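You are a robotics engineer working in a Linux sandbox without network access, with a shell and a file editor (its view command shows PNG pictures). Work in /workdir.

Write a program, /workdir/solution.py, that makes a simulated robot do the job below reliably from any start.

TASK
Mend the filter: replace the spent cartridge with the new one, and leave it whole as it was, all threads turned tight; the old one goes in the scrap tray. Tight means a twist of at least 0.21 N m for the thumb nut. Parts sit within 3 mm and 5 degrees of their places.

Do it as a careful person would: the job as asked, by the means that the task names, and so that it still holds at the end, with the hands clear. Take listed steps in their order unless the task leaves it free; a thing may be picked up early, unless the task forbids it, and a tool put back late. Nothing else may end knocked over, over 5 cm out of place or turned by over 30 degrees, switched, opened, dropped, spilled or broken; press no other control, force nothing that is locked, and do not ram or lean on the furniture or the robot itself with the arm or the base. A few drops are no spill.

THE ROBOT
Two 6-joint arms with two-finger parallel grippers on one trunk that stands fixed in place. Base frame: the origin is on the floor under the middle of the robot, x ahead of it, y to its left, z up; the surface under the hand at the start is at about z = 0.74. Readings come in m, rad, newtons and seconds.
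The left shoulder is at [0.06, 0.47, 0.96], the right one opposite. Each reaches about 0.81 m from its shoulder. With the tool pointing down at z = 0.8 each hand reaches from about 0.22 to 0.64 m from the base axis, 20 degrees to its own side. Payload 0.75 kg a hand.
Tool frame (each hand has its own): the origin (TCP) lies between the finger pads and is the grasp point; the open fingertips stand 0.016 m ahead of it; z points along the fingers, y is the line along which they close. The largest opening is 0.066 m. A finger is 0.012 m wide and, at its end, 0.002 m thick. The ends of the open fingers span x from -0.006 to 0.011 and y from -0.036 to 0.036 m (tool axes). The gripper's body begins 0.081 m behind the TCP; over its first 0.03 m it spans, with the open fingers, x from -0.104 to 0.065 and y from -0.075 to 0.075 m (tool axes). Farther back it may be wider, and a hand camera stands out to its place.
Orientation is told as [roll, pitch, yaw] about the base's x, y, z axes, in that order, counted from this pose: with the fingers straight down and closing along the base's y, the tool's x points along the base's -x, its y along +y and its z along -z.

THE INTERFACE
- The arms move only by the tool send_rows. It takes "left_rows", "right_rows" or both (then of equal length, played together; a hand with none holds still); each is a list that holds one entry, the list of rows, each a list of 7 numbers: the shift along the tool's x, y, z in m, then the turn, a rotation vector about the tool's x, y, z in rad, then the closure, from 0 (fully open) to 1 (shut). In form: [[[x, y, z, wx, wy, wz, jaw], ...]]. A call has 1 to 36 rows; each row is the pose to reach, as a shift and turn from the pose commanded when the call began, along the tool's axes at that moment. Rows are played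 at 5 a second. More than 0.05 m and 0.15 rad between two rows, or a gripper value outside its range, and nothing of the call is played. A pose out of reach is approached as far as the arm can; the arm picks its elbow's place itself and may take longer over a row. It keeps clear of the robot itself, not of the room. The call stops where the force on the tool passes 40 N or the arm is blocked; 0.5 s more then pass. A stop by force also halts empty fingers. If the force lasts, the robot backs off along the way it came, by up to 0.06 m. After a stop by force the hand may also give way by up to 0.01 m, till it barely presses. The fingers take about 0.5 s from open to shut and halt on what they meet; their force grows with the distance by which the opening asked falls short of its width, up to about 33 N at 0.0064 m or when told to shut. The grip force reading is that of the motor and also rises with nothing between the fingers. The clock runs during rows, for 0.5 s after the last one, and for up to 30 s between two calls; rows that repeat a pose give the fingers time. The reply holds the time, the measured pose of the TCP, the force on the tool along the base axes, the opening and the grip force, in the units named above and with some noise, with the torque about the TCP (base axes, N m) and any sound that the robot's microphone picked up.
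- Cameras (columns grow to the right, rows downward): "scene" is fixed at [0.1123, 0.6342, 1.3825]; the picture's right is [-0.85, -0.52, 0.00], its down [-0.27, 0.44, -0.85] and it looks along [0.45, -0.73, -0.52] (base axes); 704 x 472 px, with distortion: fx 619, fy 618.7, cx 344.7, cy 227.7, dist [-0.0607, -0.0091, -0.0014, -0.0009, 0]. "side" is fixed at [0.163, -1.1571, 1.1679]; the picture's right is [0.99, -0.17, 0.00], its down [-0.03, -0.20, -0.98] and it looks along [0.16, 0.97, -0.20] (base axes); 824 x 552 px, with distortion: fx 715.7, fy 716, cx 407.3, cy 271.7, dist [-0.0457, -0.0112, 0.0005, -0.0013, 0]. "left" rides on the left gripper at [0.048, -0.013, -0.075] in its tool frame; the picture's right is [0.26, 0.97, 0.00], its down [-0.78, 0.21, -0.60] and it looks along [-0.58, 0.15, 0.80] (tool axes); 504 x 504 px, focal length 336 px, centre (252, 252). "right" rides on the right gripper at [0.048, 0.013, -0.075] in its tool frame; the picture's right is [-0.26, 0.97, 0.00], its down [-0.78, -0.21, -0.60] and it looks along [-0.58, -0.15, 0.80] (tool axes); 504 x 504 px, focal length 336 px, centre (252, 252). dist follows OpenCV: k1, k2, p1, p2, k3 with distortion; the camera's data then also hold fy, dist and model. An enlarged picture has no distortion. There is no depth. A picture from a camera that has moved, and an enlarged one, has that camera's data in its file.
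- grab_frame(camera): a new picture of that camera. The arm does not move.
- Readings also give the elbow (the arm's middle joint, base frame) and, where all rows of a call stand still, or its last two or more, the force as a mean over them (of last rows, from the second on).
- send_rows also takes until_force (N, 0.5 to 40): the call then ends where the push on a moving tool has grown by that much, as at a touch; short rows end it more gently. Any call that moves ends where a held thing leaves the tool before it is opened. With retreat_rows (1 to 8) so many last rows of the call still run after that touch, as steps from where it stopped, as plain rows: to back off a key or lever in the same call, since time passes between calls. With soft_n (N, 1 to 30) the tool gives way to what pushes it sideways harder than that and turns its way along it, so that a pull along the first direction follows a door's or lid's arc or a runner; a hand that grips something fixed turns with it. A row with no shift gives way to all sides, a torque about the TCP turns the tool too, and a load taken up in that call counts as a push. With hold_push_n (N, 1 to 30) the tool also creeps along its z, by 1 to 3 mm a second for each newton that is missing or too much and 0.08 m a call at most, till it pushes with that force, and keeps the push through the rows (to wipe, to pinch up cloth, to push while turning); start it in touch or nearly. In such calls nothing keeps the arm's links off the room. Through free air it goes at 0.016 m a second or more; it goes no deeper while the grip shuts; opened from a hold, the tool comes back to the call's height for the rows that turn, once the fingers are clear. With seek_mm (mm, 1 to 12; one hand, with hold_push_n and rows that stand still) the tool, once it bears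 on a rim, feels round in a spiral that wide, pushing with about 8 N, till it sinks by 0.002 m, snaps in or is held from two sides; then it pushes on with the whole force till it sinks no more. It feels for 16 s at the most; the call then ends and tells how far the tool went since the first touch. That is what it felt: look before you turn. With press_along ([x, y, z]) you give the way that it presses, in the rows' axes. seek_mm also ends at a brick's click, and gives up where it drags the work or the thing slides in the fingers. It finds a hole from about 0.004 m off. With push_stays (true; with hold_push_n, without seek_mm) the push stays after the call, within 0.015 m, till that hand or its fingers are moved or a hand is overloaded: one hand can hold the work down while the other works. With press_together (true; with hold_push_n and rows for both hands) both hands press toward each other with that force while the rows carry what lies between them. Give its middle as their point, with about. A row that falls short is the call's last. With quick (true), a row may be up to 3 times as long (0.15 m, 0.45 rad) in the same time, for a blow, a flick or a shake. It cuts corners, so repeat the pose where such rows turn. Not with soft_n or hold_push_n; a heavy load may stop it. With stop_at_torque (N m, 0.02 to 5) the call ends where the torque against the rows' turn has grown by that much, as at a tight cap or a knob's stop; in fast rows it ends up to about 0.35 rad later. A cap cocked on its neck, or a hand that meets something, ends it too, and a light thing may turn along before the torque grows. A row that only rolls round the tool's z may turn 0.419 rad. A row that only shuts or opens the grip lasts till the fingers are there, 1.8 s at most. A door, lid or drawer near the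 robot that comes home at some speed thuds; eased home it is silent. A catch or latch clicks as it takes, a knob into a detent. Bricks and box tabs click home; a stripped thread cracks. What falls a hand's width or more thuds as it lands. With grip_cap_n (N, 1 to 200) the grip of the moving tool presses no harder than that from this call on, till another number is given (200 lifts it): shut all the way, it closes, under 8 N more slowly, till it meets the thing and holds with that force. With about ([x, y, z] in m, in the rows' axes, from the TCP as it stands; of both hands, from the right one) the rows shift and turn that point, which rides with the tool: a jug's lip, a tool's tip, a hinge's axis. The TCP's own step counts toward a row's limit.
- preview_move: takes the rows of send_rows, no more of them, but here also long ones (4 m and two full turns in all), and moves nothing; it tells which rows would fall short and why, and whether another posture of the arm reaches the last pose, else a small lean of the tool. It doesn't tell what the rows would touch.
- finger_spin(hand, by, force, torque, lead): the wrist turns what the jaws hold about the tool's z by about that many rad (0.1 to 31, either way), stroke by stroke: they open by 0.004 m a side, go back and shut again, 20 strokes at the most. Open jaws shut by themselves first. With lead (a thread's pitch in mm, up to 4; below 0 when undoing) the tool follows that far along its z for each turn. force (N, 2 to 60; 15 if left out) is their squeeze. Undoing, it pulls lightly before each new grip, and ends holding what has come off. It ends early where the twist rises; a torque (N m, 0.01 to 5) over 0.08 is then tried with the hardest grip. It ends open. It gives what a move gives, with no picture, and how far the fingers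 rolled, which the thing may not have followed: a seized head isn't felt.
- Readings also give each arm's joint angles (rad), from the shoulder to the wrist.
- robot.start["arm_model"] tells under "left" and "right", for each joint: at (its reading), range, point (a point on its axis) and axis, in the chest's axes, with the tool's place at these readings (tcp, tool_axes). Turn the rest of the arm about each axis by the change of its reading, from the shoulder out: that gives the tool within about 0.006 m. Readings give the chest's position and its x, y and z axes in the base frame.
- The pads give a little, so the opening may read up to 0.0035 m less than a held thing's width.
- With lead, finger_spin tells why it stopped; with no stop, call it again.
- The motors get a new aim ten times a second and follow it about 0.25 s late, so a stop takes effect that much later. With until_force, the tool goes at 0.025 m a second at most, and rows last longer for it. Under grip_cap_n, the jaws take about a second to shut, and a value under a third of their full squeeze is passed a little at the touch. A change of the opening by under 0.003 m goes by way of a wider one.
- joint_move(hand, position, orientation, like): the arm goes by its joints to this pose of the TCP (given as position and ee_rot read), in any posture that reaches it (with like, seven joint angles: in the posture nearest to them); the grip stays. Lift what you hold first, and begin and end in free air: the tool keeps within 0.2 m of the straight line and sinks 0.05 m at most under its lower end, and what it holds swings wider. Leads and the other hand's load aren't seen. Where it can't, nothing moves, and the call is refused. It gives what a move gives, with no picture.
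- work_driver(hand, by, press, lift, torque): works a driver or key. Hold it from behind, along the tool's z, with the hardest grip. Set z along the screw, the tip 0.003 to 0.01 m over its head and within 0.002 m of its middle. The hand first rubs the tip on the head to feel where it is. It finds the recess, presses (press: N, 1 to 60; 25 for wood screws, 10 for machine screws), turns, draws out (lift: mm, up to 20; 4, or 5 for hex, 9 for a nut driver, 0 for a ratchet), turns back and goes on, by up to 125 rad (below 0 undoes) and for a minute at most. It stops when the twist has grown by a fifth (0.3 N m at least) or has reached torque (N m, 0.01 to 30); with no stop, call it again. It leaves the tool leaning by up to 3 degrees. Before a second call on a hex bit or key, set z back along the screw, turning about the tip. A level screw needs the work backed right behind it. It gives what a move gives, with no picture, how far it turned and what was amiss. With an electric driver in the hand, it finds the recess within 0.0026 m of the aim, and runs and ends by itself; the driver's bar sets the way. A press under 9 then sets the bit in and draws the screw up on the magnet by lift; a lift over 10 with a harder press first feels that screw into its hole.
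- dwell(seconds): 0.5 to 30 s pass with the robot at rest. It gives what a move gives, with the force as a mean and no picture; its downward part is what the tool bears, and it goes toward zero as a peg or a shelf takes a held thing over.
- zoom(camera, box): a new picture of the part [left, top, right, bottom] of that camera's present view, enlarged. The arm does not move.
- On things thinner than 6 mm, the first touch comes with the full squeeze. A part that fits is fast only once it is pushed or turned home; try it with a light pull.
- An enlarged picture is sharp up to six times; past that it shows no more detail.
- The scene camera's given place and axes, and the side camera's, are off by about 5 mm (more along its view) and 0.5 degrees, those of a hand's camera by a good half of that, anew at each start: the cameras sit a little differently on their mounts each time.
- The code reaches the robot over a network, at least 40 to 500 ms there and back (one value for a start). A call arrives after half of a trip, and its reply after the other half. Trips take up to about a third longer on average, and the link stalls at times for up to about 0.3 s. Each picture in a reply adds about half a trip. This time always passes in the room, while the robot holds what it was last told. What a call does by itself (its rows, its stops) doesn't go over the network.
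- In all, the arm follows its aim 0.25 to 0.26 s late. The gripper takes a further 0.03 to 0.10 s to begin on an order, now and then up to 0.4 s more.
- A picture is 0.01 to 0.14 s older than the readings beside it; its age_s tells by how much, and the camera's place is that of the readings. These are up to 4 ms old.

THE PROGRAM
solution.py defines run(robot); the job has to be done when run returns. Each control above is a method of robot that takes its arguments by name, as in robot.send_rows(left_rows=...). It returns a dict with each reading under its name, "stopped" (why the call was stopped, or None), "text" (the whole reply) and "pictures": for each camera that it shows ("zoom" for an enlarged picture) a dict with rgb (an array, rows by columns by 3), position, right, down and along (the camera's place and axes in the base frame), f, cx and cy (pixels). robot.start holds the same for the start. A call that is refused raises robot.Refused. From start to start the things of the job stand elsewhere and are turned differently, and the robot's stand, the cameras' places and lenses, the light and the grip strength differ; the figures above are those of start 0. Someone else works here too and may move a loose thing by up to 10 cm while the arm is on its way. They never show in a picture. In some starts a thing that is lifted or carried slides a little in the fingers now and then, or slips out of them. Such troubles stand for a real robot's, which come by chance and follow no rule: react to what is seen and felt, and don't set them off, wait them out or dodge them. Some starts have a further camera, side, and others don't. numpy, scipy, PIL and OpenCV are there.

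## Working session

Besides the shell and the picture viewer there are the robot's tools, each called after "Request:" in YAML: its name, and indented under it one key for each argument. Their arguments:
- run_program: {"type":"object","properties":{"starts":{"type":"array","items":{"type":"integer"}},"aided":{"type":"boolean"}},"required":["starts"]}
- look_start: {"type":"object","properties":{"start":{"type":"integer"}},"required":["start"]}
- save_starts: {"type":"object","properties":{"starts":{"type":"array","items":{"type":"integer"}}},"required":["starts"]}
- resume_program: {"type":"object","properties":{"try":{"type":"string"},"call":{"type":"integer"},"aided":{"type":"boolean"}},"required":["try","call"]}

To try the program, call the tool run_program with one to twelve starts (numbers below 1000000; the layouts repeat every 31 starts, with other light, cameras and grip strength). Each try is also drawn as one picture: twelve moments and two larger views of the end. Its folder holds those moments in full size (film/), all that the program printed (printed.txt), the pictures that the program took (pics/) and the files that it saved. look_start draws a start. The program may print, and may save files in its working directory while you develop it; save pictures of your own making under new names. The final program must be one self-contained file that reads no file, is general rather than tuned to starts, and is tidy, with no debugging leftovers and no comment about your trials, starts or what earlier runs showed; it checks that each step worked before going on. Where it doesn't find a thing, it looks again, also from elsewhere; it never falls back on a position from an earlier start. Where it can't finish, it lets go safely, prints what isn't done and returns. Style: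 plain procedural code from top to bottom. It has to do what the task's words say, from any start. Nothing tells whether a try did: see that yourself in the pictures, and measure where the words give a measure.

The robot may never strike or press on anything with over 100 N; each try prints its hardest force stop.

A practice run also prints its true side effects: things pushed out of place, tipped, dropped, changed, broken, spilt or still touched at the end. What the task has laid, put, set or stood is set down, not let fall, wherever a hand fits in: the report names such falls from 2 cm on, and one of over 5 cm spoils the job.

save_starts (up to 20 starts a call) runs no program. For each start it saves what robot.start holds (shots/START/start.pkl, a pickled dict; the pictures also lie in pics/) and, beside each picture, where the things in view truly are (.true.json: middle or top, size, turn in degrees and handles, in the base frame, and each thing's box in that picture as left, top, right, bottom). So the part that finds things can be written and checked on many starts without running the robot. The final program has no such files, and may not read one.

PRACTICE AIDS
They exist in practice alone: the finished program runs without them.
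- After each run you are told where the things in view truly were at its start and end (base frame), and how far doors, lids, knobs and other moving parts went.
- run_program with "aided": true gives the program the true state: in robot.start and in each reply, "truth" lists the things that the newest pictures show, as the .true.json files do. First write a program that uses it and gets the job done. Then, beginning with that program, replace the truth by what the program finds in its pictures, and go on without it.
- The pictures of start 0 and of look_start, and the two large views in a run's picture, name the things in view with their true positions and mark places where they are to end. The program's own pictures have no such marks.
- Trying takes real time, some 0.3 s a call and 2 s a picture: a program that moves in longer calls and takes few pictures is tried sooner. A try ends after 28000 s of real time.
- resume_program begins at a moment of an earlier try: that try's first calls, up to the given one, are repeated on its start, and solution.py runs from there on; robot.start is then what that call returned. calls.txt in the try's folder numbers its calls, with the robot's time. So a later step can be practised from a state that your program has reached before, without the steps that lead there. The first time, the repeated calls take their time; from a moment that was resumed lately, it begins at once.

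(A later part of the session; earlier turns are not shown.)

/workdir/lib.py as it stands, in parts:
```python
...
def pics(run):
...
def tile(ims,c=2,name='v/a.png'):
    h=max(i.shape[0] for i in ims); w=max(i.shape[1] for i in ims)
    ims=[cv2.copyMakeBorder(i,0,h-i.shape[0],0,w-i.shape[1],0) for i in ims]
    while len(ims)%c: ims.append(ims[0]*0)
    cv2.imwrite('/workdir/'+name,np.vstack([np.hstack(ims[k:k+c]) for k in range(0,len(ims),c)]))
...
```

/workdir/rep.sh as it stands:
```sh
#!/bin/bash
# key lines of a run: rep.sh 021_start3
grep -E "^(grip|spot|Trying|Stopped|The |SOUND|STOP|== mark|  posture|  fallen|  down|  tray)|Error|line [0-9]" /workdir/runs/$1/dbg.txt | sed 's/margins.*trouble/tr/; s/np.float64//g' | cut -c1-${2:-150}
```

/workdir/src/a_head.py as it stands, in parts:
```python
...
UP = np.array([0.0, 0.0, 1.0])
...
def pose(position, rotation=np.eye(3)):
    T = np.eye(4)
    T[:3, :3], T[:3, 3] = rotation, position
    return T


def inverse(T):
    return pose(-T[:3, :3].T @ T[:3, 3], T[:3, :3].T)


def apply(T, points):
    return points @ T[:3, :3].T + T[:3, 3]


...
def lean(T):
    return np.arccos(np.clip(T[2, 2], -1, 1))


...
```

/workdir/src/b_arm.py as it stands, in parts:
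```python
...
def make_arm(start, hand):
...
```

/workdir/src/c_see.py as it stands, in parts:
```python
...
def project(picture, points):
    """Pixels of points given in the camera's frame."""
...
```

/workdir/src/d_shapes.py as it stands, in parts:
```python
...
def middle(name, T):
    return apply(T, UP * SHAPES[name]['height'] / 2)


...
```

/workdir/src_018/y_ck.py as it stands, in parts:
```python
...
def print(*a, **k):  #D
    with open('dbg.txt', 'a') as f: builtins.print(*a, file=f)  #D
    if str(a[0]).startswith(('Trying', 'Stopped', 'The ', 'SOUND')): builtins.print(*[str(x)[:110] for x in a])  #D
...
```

```bash
cd /workdir; cat > t25.py <<'E'
from lib import *
ims=[]
def crop(p,c,r=110,s=2.0):
    x,y=project(p,apply(inverse(p['pose']),c)).astype(int).clip(0,503)
    return cv2.resize(cv2.copyMakeBorder(p['rgb'][:,:,::-1],r,r,r,r,0)[y:y+2*r,x:x+2*r],(440,440),interpolation=cv2.INTER_CUBIC)
for run in ('021_start5','021_start10','021_start23','021_start19'):
    P=pics(run)
    c=[p for p in P.values() if p['name']=='new' and lean(p['things']['new'])>1]
    if c: ims.append(crop(c[0],middle('new',c[0]['things']['new']),170))
P=pics('021_start23')
c=[p for p in P.values() if p['name']=='new']
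ims+= [crop(c[0],apply(c[0]['things']['new'],UP*0.08),130),crop(c[-2],apply(c[-2]['things']['new'],UP*0.08),130)]
for run in ('021_start8','021_start23'):
    P=pics(run); c=[p for p in P.values() if p['name']=='on rod?'][-1]; ims.append(crop(c,c['things']['base'][:3,3]+UP*0.145,110))
tile(ims,4)
E
python3 t25.py
```

```text
(no output)
```

View /workdir/v/a.png

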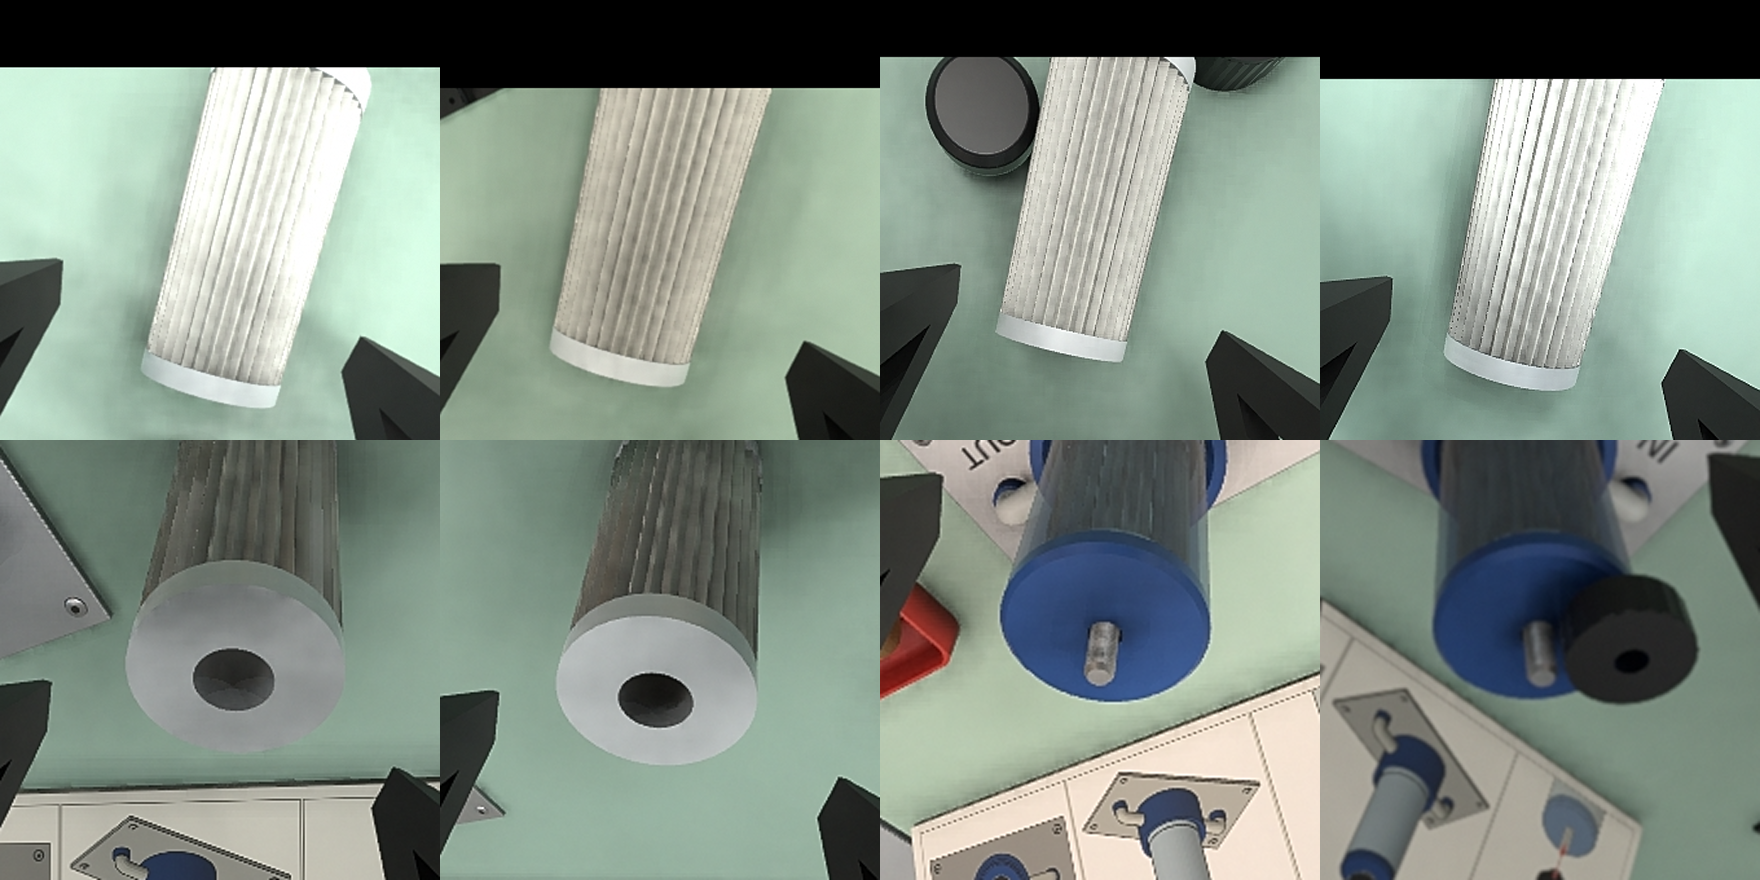

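```bash
cd /workdir; grep -h "  grip " runs/021_start*/dbg.txt runs/018_*/dbg.txt | awk '{for(i=1;i<=NF;i++) if($i=="w") print $2, $(i+1)}' | sort | python3 -c "
import sys,collections,numpy as np
d=collections.defaultdict(list)
for l in sys.stdin: n,w=l.split(); d[n].append(float(w))
for n,w in d.items(): print(n,len(w),np.percentile(w,[0,2,10,50,90,98,100]).round(4))"; awk '/forced drop of spent/{f=1} f' runs/021_start9/dbg.txt | grep -E "^grip|  grip|Trying|TRUE" | head -12 | cut -c1-140; python3 - <<'E'
from lib import *
st=pickle.load(open('shots/0/start.pkl','rb')); a=make_arm(st,'left')
q=np.zeros(6); T=np.eye(4)
for i,(axis,point,angle) in enumerate(zip(a['axes'],a['points'],q-a['at'])):
    print(i,T[:3,:3]@axis,apply(T,point)); R=cv2.Rodrigues(axis*angle)[0]; T=T@pose(point-R@point,R)
print((T@a['tool'])[:3,3])
E
```

```text
bell 177 [0.0564 0.0565 0.0567 0.057  0.0574 0.0575 0.0575]
new 73 [0.0443 0.0443 0.0446 0.045  0.0454 0.0456 0.0457]
nut 108 [0.0282 0.0282 0.0284 0.0287 0.0294 0.0303 0.0304]
spent 92 [0.0434 0.0436 0.0448 0.0451 0.0476 0.0477 0.048 ]
Trying again: forced drop of spent
grip spent right cost 4.29 tilt 1.59 roll 1.06 lean 1.59 [12.3, -182.6, 23.7]
Trying again: the fingers missed the spent cartridge
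grip spent right cost 0.80 tilt 1.74 roll -2.34 lean 1.59 [-43.1, -179.8, 29.0]
      TRUE spent [-39.0, -184.0, 27.0] yaw 179.0 tilt 90 mine-true [-2.7, -3.5, 2.8] t 440.4
  grip spent [2.0, 1.0, 2.2, -9.1, -4.4] match 0.64 146 w 0.0477 tilt 1.75
      TRUE spent [-57.0, -224.0, 243.0] yaw -82.0 tilt 110 mine-true [0.2, -4.9, 1.0] t 447.3
  grip spent [-2.0, 1.2, -1.4, 13.2, 22.8] match 0.69 145 w 0.0480 tilt 1.74
      TRUE spent [-4.0, -198.0, 189.0] yaw -7.0 tilt 93 mine-true [0.3, -4.6, 2.7] t 451.4
  grip spent [0.6, -0.4, 0.4, -0.1, -5.4] match 0.68 146 w 0.0477 tilt 1.77
      TRUE spent [-6.0, -196.0, 49.0] yaw -3.0 tilt 92 mine-true [1.5, -4.8, 3.7] t 455.4
      TRUE spent [-4.0, -195.0, 27.0] yaw 3.0 tilt 90 mine-true [1.2, -4.4, 2.7] t 463.9
0 [ 0.  0. -1.] [0.06  0.47  0.912]
1 [0. 1. 0.] [0.06 0.47 0.96]
2 [ 0.  1. -0.] [0.119 0.47  1.26 ]
3 [-0. -0. -1.] [0.119 0.47  1.46 ]
4 [ 0.  1. -0.] [0.119 0.47  1.56 ]
5 [-0. -0. -1.] [0.12  0.47  1.665]
[0.119 0.47  1.76 ]
```

```bash
cd /workdir; cat > t26.py <<'E'
from lib import *
ims=[]
for run in ('021_start3','021_start13','021_start18'):
    P=pics(run); c=[p for p in P.values() if p['name']=='survey'][-6:]
    ims+=[cv2.resize(p['rgb'][:,:,::-1],(400,400)) for p in (c[0],c[1],c[3],c[4])]
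tile(ims,4)
E
python3 t26.py; for s in 3 13 18 7 22; do ./rep.sh 021_start$s | tail -3 | head -2; done
```

```text
  fallen [((0.5), [608.0, 86.9, 763.8]), ((0.41), [700.1, 472.5, 772.8]), ((0.38), [622.1, 177.2, 770.9])]
grip new left cost 14.71 tilt 1.14 roll 2.43 lean 1.59 [167.2, 96.2, 23.8]
  fallen [((0.54), [314.8, 228.4, 766.3]), ((0.54), [314.8, 228.5, 766.2]), ((0.52), [314.7, 228.5, 766.2])]
grip new left cost 14.08 tilt 1.05 roll 0.40 lean 1.50 [-116.7, 114.9, 26.3]
  fallen [((0.44), [274.1, -30.3, 764.2]), ((0.35), [671.8, 204.7, 769.5]), ((0.35), [648.2, -165.5, 766.9])]
grip new right cost 14.32 tilt 1.15 roll -0.89 lean 1.60 [-123.3, 44.1, 24.2]
  fallen [((0.38), [731.2, 574.0, 775.3]), ((0.36), [252.6, -262.0, 771.7]), ((0.31), [450.3, 46.4, 781.9])]
grip new left cost 23.71 tilt 1.12 roll 1.69 lean 1.42 [253.5, 492.4, 35.3]
  fallen [((0.36), [705.6, 286.2, 772.7])]
grip new left cost 20.40 tilt 1.14 roll 1.76 lean 1.59 [213.0, 226.1, 32.7]
```

View /workdir/v/a.png

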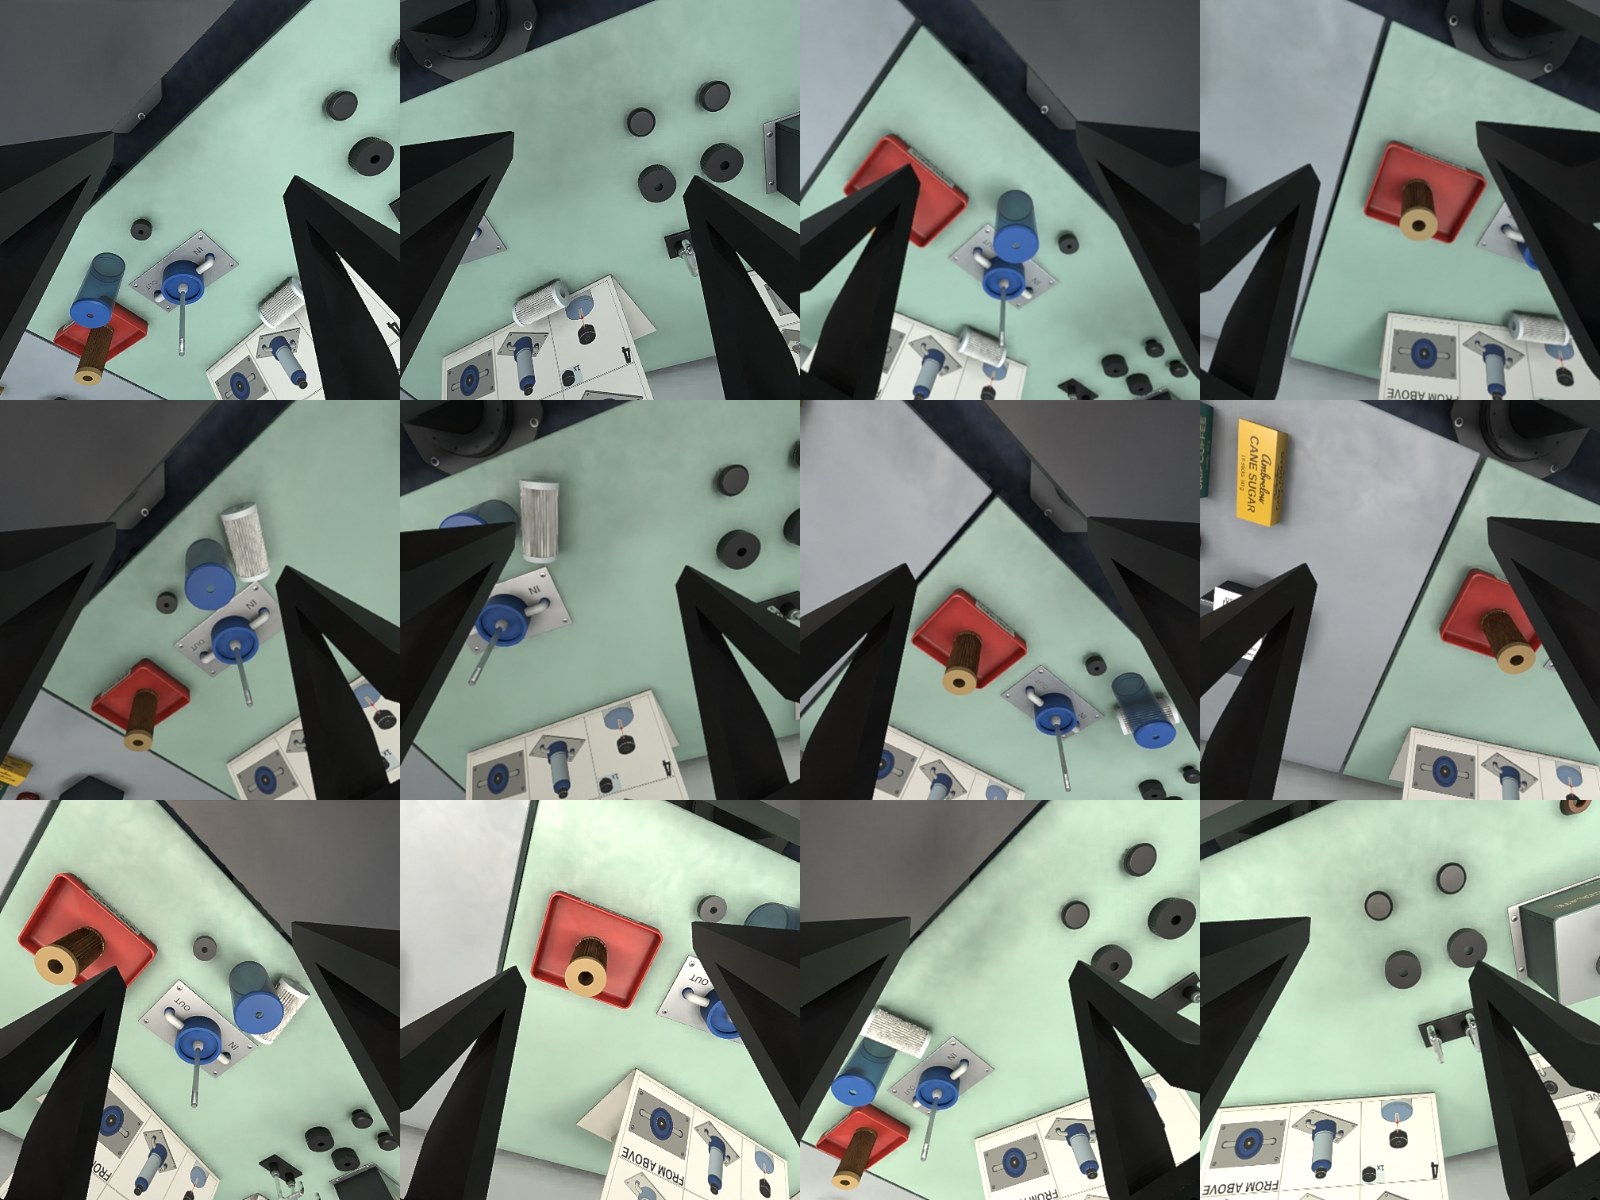

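```bash
cd /workdir; wc -l src/*.py; cat src/a_head.py src/y_ck.py src/z_dbg.py src/b_arm.py
```

```text
   86 src/a_head.py
  217 src/b_arm.py
  211 src/c_see.py
  186 src/d_shapes.py
  235 src/e_look.py
  278 src/f_hand.py
  160 src/f_plan.py
  212 src/g_job.py
   23 src/y_ck.py
   21 src/z_dbg.py
 1629 total
"""Replace the cartridge of the water filter.

The nut and the bell are taken off and stood on the table, the spent cartridge is set in the
scrap tray, and the new cartridge, the bell and the nut go on in that order. The arms' readings
are corrected by fitting the outline of the filter in the hand cameras, which also show how a
part sits in the fingers. Lengths are in metres, angles in radians.
"""
from itertools import product

import cv2
import numpy as np
from scipy.spatial.transform import Rotation
import pickle  #D

HANDS = ('left', 'right')
OTHER = {'left': 'right', 'right': 'left'}
TABLE = 0.74
UP = np.array([0.0, 0.0, 1.0])
DOWN = np.diag([-1.0, 1.0, -1.0])
NAMES = {'base': 'filter', 'nut': 'thumb nut', 'bell': 'filter bell', 'spent': 'spent cartridge',
         'new': 'new cartridge', 'tray': 'scrap tray'}


class Unfinished(Exception):
    """The job cannot be carried further."""


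class Mishap(Exception):
    """A step went wrong in a way that another try may mend."""


# ---------------------------------------------------------------- poses

def turn(vector):
    return Rotation.from_rotvec(vector).as_matrix()


def turn_vector(matrix):
    return Rotation.from_matrix(matrix).as_rotvec()


def pose(position, rotation=np.eye(3)):
    T = np.eye(4)
    T[:3, :3], T[:3, 3] = rotation, position
    return T


def inverse(T):
    return pose(-T[:3, :3].T @ T[:3, 3], T[:3, :3].T)


def apply(T, points):
    return points @ T[:3, :3].T + T[:3, 3]


def nudge(x):
    return pose(x[:3], turn(x[3:]))


def between(A, B):
    """The shift and turn that lead from pose A to pose B, in A's axes."""
    D = inverse(A) @ B
    return np.r_[D[:3, 3], turn_vector(D[:3, :3])]


def shifted(T, shift):
    return pose(T[:3, 3] + shift, T[:3, :3])


def at_height(T, z):
    return shifted(T, UP * (z - T[2, 3]))


def lean(T):
    return np.arccos(np.clip(T[2, 2], -1, 1))


def gap(a, b):
    return np.hypot(a[0] - b[0], a[1] - b[1])


def nearest_rotation(columns):
    U, _, V = np.linalg.svd(np.array(columns).T)
    return U @ V


import os, builtins  #D
def print(*a, **k):  #D
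    with open('dbg.txt', 'a') as f: builtins.print(*a, file=f)  #D
    if str(a[0]).startswith(('Trying', 'Stopped', 'The ', 'SOUND')): builtins.print(*[str(x)[:110] for x in a])  #D
class Counter:  #D
    def __init__(self, robot): self.robot, self.calls, self.start, self.Refused, self.t = robot, 0, robot.start, robot.Refused, 0  #D
    def __getattr__(self, name):  #D
        def call(**k):  #D
            self.calls += 1  #D
            r = getattr(self.robot, name)(**k)  #D
            self.t = r.get('time', self.t)  #D
            for t in r.get('truth', []):  #D
                if t['name'] in ('new cartridge', 'scrap tray', 'filter bell', 'thumb nut', 'spent cartridge', 'leaflet'):  #D
                    LOG.append(dict(kind='truth', t=self.t, call=self.calls, name=t['name'], centre=t['centre'], tilt=t.get('tilt'), yaw=t.get('yaw')))  #D
            return r  #D
        return call  #D
def mark(S, name):  #D
    print('== mark', name, 'call', S['robot'].calls, 't', S['reply']['time'])  #D
    pickle.dump(({k: v for k, v in S.items() if k not in ('robot', 'reply')}, S['robot'].calls), open('ck_%s.pkl' % name, 'wb'))  #D
def restore(robot, folder, name):  #D
    S, calls = pickle.load(open('/workdir/runs/%s/ck_%s.pkl' % (folder, name), 'rb'))  #D
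    S['robot'] = robot; robot.calls = calls; S['reply'] = robot.start  #D
    return S  #D
LOG = []  #D
def show(S, picture, name):  #D
    im = picture['rgb'][:, :, ::-1].copy()  #D
    im = cv2.resize(im, None, fx=1.5, fy=1.5, interpolation=cv2.INTER_CUBIC)  #D
    for k, uv in enumerate(picture.get('marks', [])):  #D
        for u, v in uv: cv2.circle(im, (int(((u + .5) * 1.5 - .5) * 16), int(((v + .5) * 1.5 - .5) * 16)), 14, [(0, 255, 255), (255, 0, 255), (0, 0, 255)][k % 3], -1, cv2.LINE_AA, 4)  #D
    S['n'] = S.get('n', 0) + 1  #D
    cv2.putText(im, '%d %s' % (S['n'], name), (5, 20), 0, 0.7, (0, 0, 255), 2)  #D
    cv2.imwrite('d%03d.jpg' % S['n'], im)  #D
    LOG.append(dict(kind='pic', n=S['n'], name=name, pic={k: (cv2.imencode('.png', v)[1] if k in ('rgb', 'masked') else v) for k, v in picture.items() if k not in ('image', 'marks')}, things={k: v.copy() for k, v in S['at'].items()}))  #D
def truth(S, name):  #D
    for t in S['reply'].get('truth', []):  #D
        if t['name'] == name: return t['centre'], 'yaw', t['yaw'], 'tilt', t['tilt']  #D
def mm(x): return np.round(np.array(x) * 1000, 1).tolist()  #D
def tell(S, name):  #D
    t = truth(S, NAMES[name])  #D
    if t and 'base' in S['at']:  #D
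        S['true base'] = S.get('true base', [x['centre'] for x in S['robot'].start.get('truth', []) if x['name'] == 'filter bell'][:1] or [[0, 0]])  #D
        mine = apply(S['at'][name], UP * SHAPES[name]['height'] / 2) - S['at']['base'][:3, 3]  #D
        true = np.array(t[0]) - np.r_[S['true base'][0][:2], TABLE]  #D
        print('      TRUE', name, mm(true), 'yaw', t[2], 'tilt', t[4], 'mine-true', mm(mine - true), 't', S['reply']['time'], flush=True)  #D
# ---------------------------------------------------------------- arms

JOINTS = [0, 1, 3, 4, 5, 6]
FRICTION = np.array([3.0, 14.0, 7.0, 3.0, 4.0, 3.0]) * 1e-3    # half the dead band of each joint
GIVE = np.array([0.0, 36.0, 24.0, 15.0, 15.0, 0.0]) * 1e-3      # each joint's sag per metre of lever
OPENING = 0.066
REACH = 0.598       # from shoulder to wrist
SAFE_HEIGHT = TABLE + 0.2


def make_arm(start, hand):
    model, chest = start['arm_model'][hand], np.array(start['chest position'])
    axes = np.array(model['axis'])[JOINTS]
    return {'at': np.array(model['at'])[JOINTS], 'range': np.array(model['range'])[JOINTS],
            'points': np.array(model['point'])[JOINTS] + chest,
            'axes': axes / np.linalg.norm(axes, axis=1, keepdims=True),
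            'tool': pose(np.array(model['tcp']) + chest, nearest_rotation(model['tool_axes'])),
            'spin': np.sign(axes[5] @ model['tool_axes'][2]),
            'error': np.zeros(9), 'mount': np.eye(4), 'jaw': 0.0, 'holds': None, 'astray': True}


def forward(arm, q):
    """The tool's pose and the Jacobian at joint angles q."""
    T, axes, points = np.eye(4), [], []
    for axis, point, angle in zip(arm['axes'], arm['points'], q - arm['at']):
        axes.append(T[:3, :3] @ axis)
        points.append(apply(T, point))
        R = cv2.Rodrigues(axis * angle)[0]
        T = T @ pose(point - R @ point, R)
    T = T @ arm['tool']
    return T, np.vstack([np.cross(axes, T[:3, 3] - np.array(points)).T, np.array(axes).T])


def miss(goal, T):
    return np.r_[goal[:3, 3] - T[:3, 3], turn_vector(goal[:3, :3] @ T[:3, :3].T)]


def backward(arm, goal, q):
    """Joint angles near q for a pose; the forearm is kept from rolling where the wrist is straight."""
    weight = np.r_[1, 1, 1, 0.1, 0.1, 0.1]
    keep = np.diag([0, 0, 0, 1e-4, 0, 0])
    q = q.copy()
    for _ in range(40):
        T, J = forward(arm, q)
        J = J * weight[:, None]
        step = np.linalg.solve(J.T @ J + keep + 1e-6 * np.eye(6),
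                               J.T @ (miss(goal, T) * weight) - keep @ q)
        q += step * min(1.0, 0.3 / (np.abs(step).max() + 1e-12))
        q[2] = max(q[2], 0.25)
        if np.abs(step).max() < 1e-5:
            break
    return q


def true_pose(arm, q=None, error=None):
    q = arm['q'] if q is None else q
    error = arm['error'] if error is None else error
    return shifted(forward(arm, q + error[:6])[0], error[6:])


def joints_for(arm, goal, q):
    offsets, shift = arm['error'][:6], arm['error'][6:]
    return backward(arm, shifted(goal, -shift), q + offsets) - offsets


def note(S, reply):
    """Keeps the readings of a reply; the joint angles are sharpened with the finer tool pose."""
    for hand in HANDS:
        arm = S[hand]
        q = np.array(reply[hand + '_joint angles'])[JOINTS]
        read = pose(reply[hand + '_position'],
                    Rotation.from_euler('xyz', reply[hand + '_ee_rot']).as_matrix() @ DOWN)
        T, J = forward(arm, q)
        weight = np.r_[4, 4, 4, 1, 1, 1]
        J = J * weight[:, None]
        arm['q'] = q + np.linalg.solve(J.T @ J + np.eye(6), J.T @ (miss(read, T) * weight))
        arm['read'] = read
        arm['width'], arm['squeeze'] = reply[hand + '_gripper_width'], reply[hand + '_finger_force']
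        arm['wrench'] = np.r_[reply.get(hand + '_mean force', reply[hand + '_force']),
                              reply[hand + '_torque']]
        if arm['holds']:
            S['at'][arm['holds']] = true_pose(arm) @ arm['grip']
    S['reply'] = reply  #D
    return reply


def sag(arm, q):
    return -GIVE * forward(arm, q)[1][2]


def heading(arm, position):
    away = position[..., :2] - arm['points'][1, :2]
    return np.arctan2(away[..., 1], away[..., 0])


def tool_pose(arm, position, tilt):
    """The tool at a position, pointing down and leaning away from its shoulder by tilt."""
    return pose(position, turn(UP * heading(arm, position)) @ turn([0, -tilt, 0]) @ DOWN)


def stretch(arm, T):
    """How far the wrist is from the shoulder with the tool at T."""
    return np.linalg.norm(T[:3, 3] - 0.2 * T[:3, 2] - arm['error'][6:] - arm['points'][1])


def least_tilt(arm, position):
    """The least tilt with which the arm reaches a position with some ease."""
    return next((tilt for tilt in np.arange(0, 1.3, 0.01)
                 if stretch(arm, tool_pose(arm, position, tilt)) < REACH - 0.012), 1.3)


def within_reach(arm, T, pivot):
    """The pose T, leant about a pivot by as little as brings it within reach."""
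    sideways = turn(UP * heading(arm, T[:3, 3]))[:, 1]
    for extra in np.arange(0, 1.0, 0.004):
        leant = pose(pivot, turn(-extra * sideways)) @ pose(-pivot) @ T
        if stretch(arm, leant) < REACH:
            break
    return leant


def swing(S, hand, T):
    """Goes to a pose by the joints. After that the commanded pose is known."""
    arm = S[hand]
    angles = Rotation.from_matrix(T[:3, :3] @ DOWN).as_euler('xyz')
    aim = backward(arm, T, arm['q'])
    note(S, S['robot'].joint_move(hand=hand, position=T[:3, 3].tolist(), orientation=angles.tolist(),
                                  like=np.insert(aim, 2, 0.0).tolist()))
    arm.update(command=T, aim=aim, astray=False)


def send(S, hand, rows, **options):
    """Sends rows and keeps track of the commanded pose. Returns the reason for a stop, or None."""
    arm = S[hand]
    reply = note(S, S['robot'].send_rows(**{hand + '_rows': [np.array(rows).tolist()]}, **options))
    stopped = reply['stopped'] or ('a pose was out of reach' if 'out of reach' in reply['text'] else None)
    if stopped:
        print('STOP', reply['text'].splitlines()[-3:], reply['time'])  #D
        arm.update(command=forward(arm, arm['q'] - sag(arm, arm['q']))[0], astray=True)
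    else:
        arm['command'] = arm['command'] @ nudge(np.array(rows[-1][:6]))
    arm['aim'] = backward(arm, arm['command'], arm['q'])
    LOG.append(dict(kind='move', hand=hand, q=arm['q'], aim=arm['aim'], w=arm['wrench'], t=reply['time'], stopped=stopped, squeeze=arm['squeeze'], holds=arm['holds'], tcp=true_pose(arm), call=S['robot'].calls, width=arm['width'], text=reply['text'] if stopped or 'heard' in reply else ''))  #D
    if 'heard' in reply: print('SOUND', reply['heard'], reply['time'])  #D
    return stopped


def follow(S, hand, path):
    """Takes the joints along a path, leading each by its friction, and leaves them at rest."""
    arm = S[hand]
    path = np.array([arm['q']] + path)
    leads = np.clip(np.diff(path, axis=0) / 4e-4, -1, 1) * FRICTION
    aims = [q - sag(arm, q) + lead for q, lead in zip(path, [leads[0], *leads])]
    poses, last = [], arm['command']
    for q in aims + [aims[-1], aims[-1], aims[-1] - leads[-1]]:
        step = between(last, forward(arm, q)[0])
        count = int(max(np.linalg.norm(step[:3]) / 0.047, np.linalg.norm(step[3:]) / 0.14)) + 1
        poses += [last @ nudge(step * k / count) for k in range(1, count + 1)]
        last = poses[-1]
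    for first in range(0, len(poses), 36):
        stopped = send(S, hand, [[*between(arm['command'], T), arm['jaw']] for T in poses[first:first + 36]])
        if stopped:
            raise Mishap(stopped)


def move(S, hand, *goals, pace=0.03):
    """Moves the true tool in straight lines through the goals, by at most pace a row."""
    arm = S[hand]
    T, q, path = true_pose(arm), arm['q'], []
    for goal in goals:
        step = between(T, goal)
        count = int(max(np.linalg.norm(step[:3]) / pace, np.linalg.norm(step[3:]) / 0.11)) + 1
        for k in range(1, count + 1):
            waypoint = T @ nudge(step * k / count)
            q = joints_for(arm, within_reach(arm, waypoint, waypoint[:3, 3]), q)
            path.append(q)
        T = goal
    follow(S, hand, path)


def settle(S, hand, goal, within=0.0015, tries=3):
    """Repeats a move until the readings agree with the goal; its height may be twice as far off."""
    for _ in range(tries):
        if np.linalg.norm((goal - true_pose(S[hand]))[:3, 3] * [1, 1, 0.5]) < within:
            break
        move(S, hand, goal, pace=0.012)


def travel(S, hand, goal):
    """Takes a hand to a pose by a way that leads over everything on the table."""
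    arm = S[hand]
    here = true_pose(arm)
    height = SAFE_HEIGHT + (SHAPES[arm['holds']]['pad'] if arm['holds'] else 0)
    ways = [at_height(T, height) for T in (here, goal) if T[2, 3] < height]
    if arm['astray'] or abs(arm['aim'][5]) > 1.0:
        move(S, hand, at_height(here, max(here[2, 3], height)))
        above = arm['read'][:3, 3] + 0.02 * UP
        swing(S, hand, tool_pose(arm, above, least_tilt(arm, above) + 0.1))
        ways = [at_height(goal, max(goal[2, 3], height))]
    elif gap(here[:3, 3], goal[:3, 3]) < 0.03 and np.linalg.norm(between(here, goal)[3:]) < 0.5:
        ways = []
    move(S, hand, *ways, goal)


def set_jaw(S, hand, opening):
    S[hand]['jaw'] = 1 - opening / OPENING
    send(S, hand, [[0, 0, 0, 0, 0, 0, S[hand]['jaw']]] * 3)


def roll_to(S, hand, angle, step=0.41, **options):
    """Rolls the wrist to an angle; greater is clockwise from behind. Returns the reason for a stop."""
    arm = S[hand]
    way = angle - arm['spin'] * arm['aim'][5]
    angles = np.linspace(0, way, int(abs(way) / step) + 2)[1:]
    return send(S, hand, [[0, 0, 0, 0, 0, a, arm['jaw']] for a in angles], **options)
```

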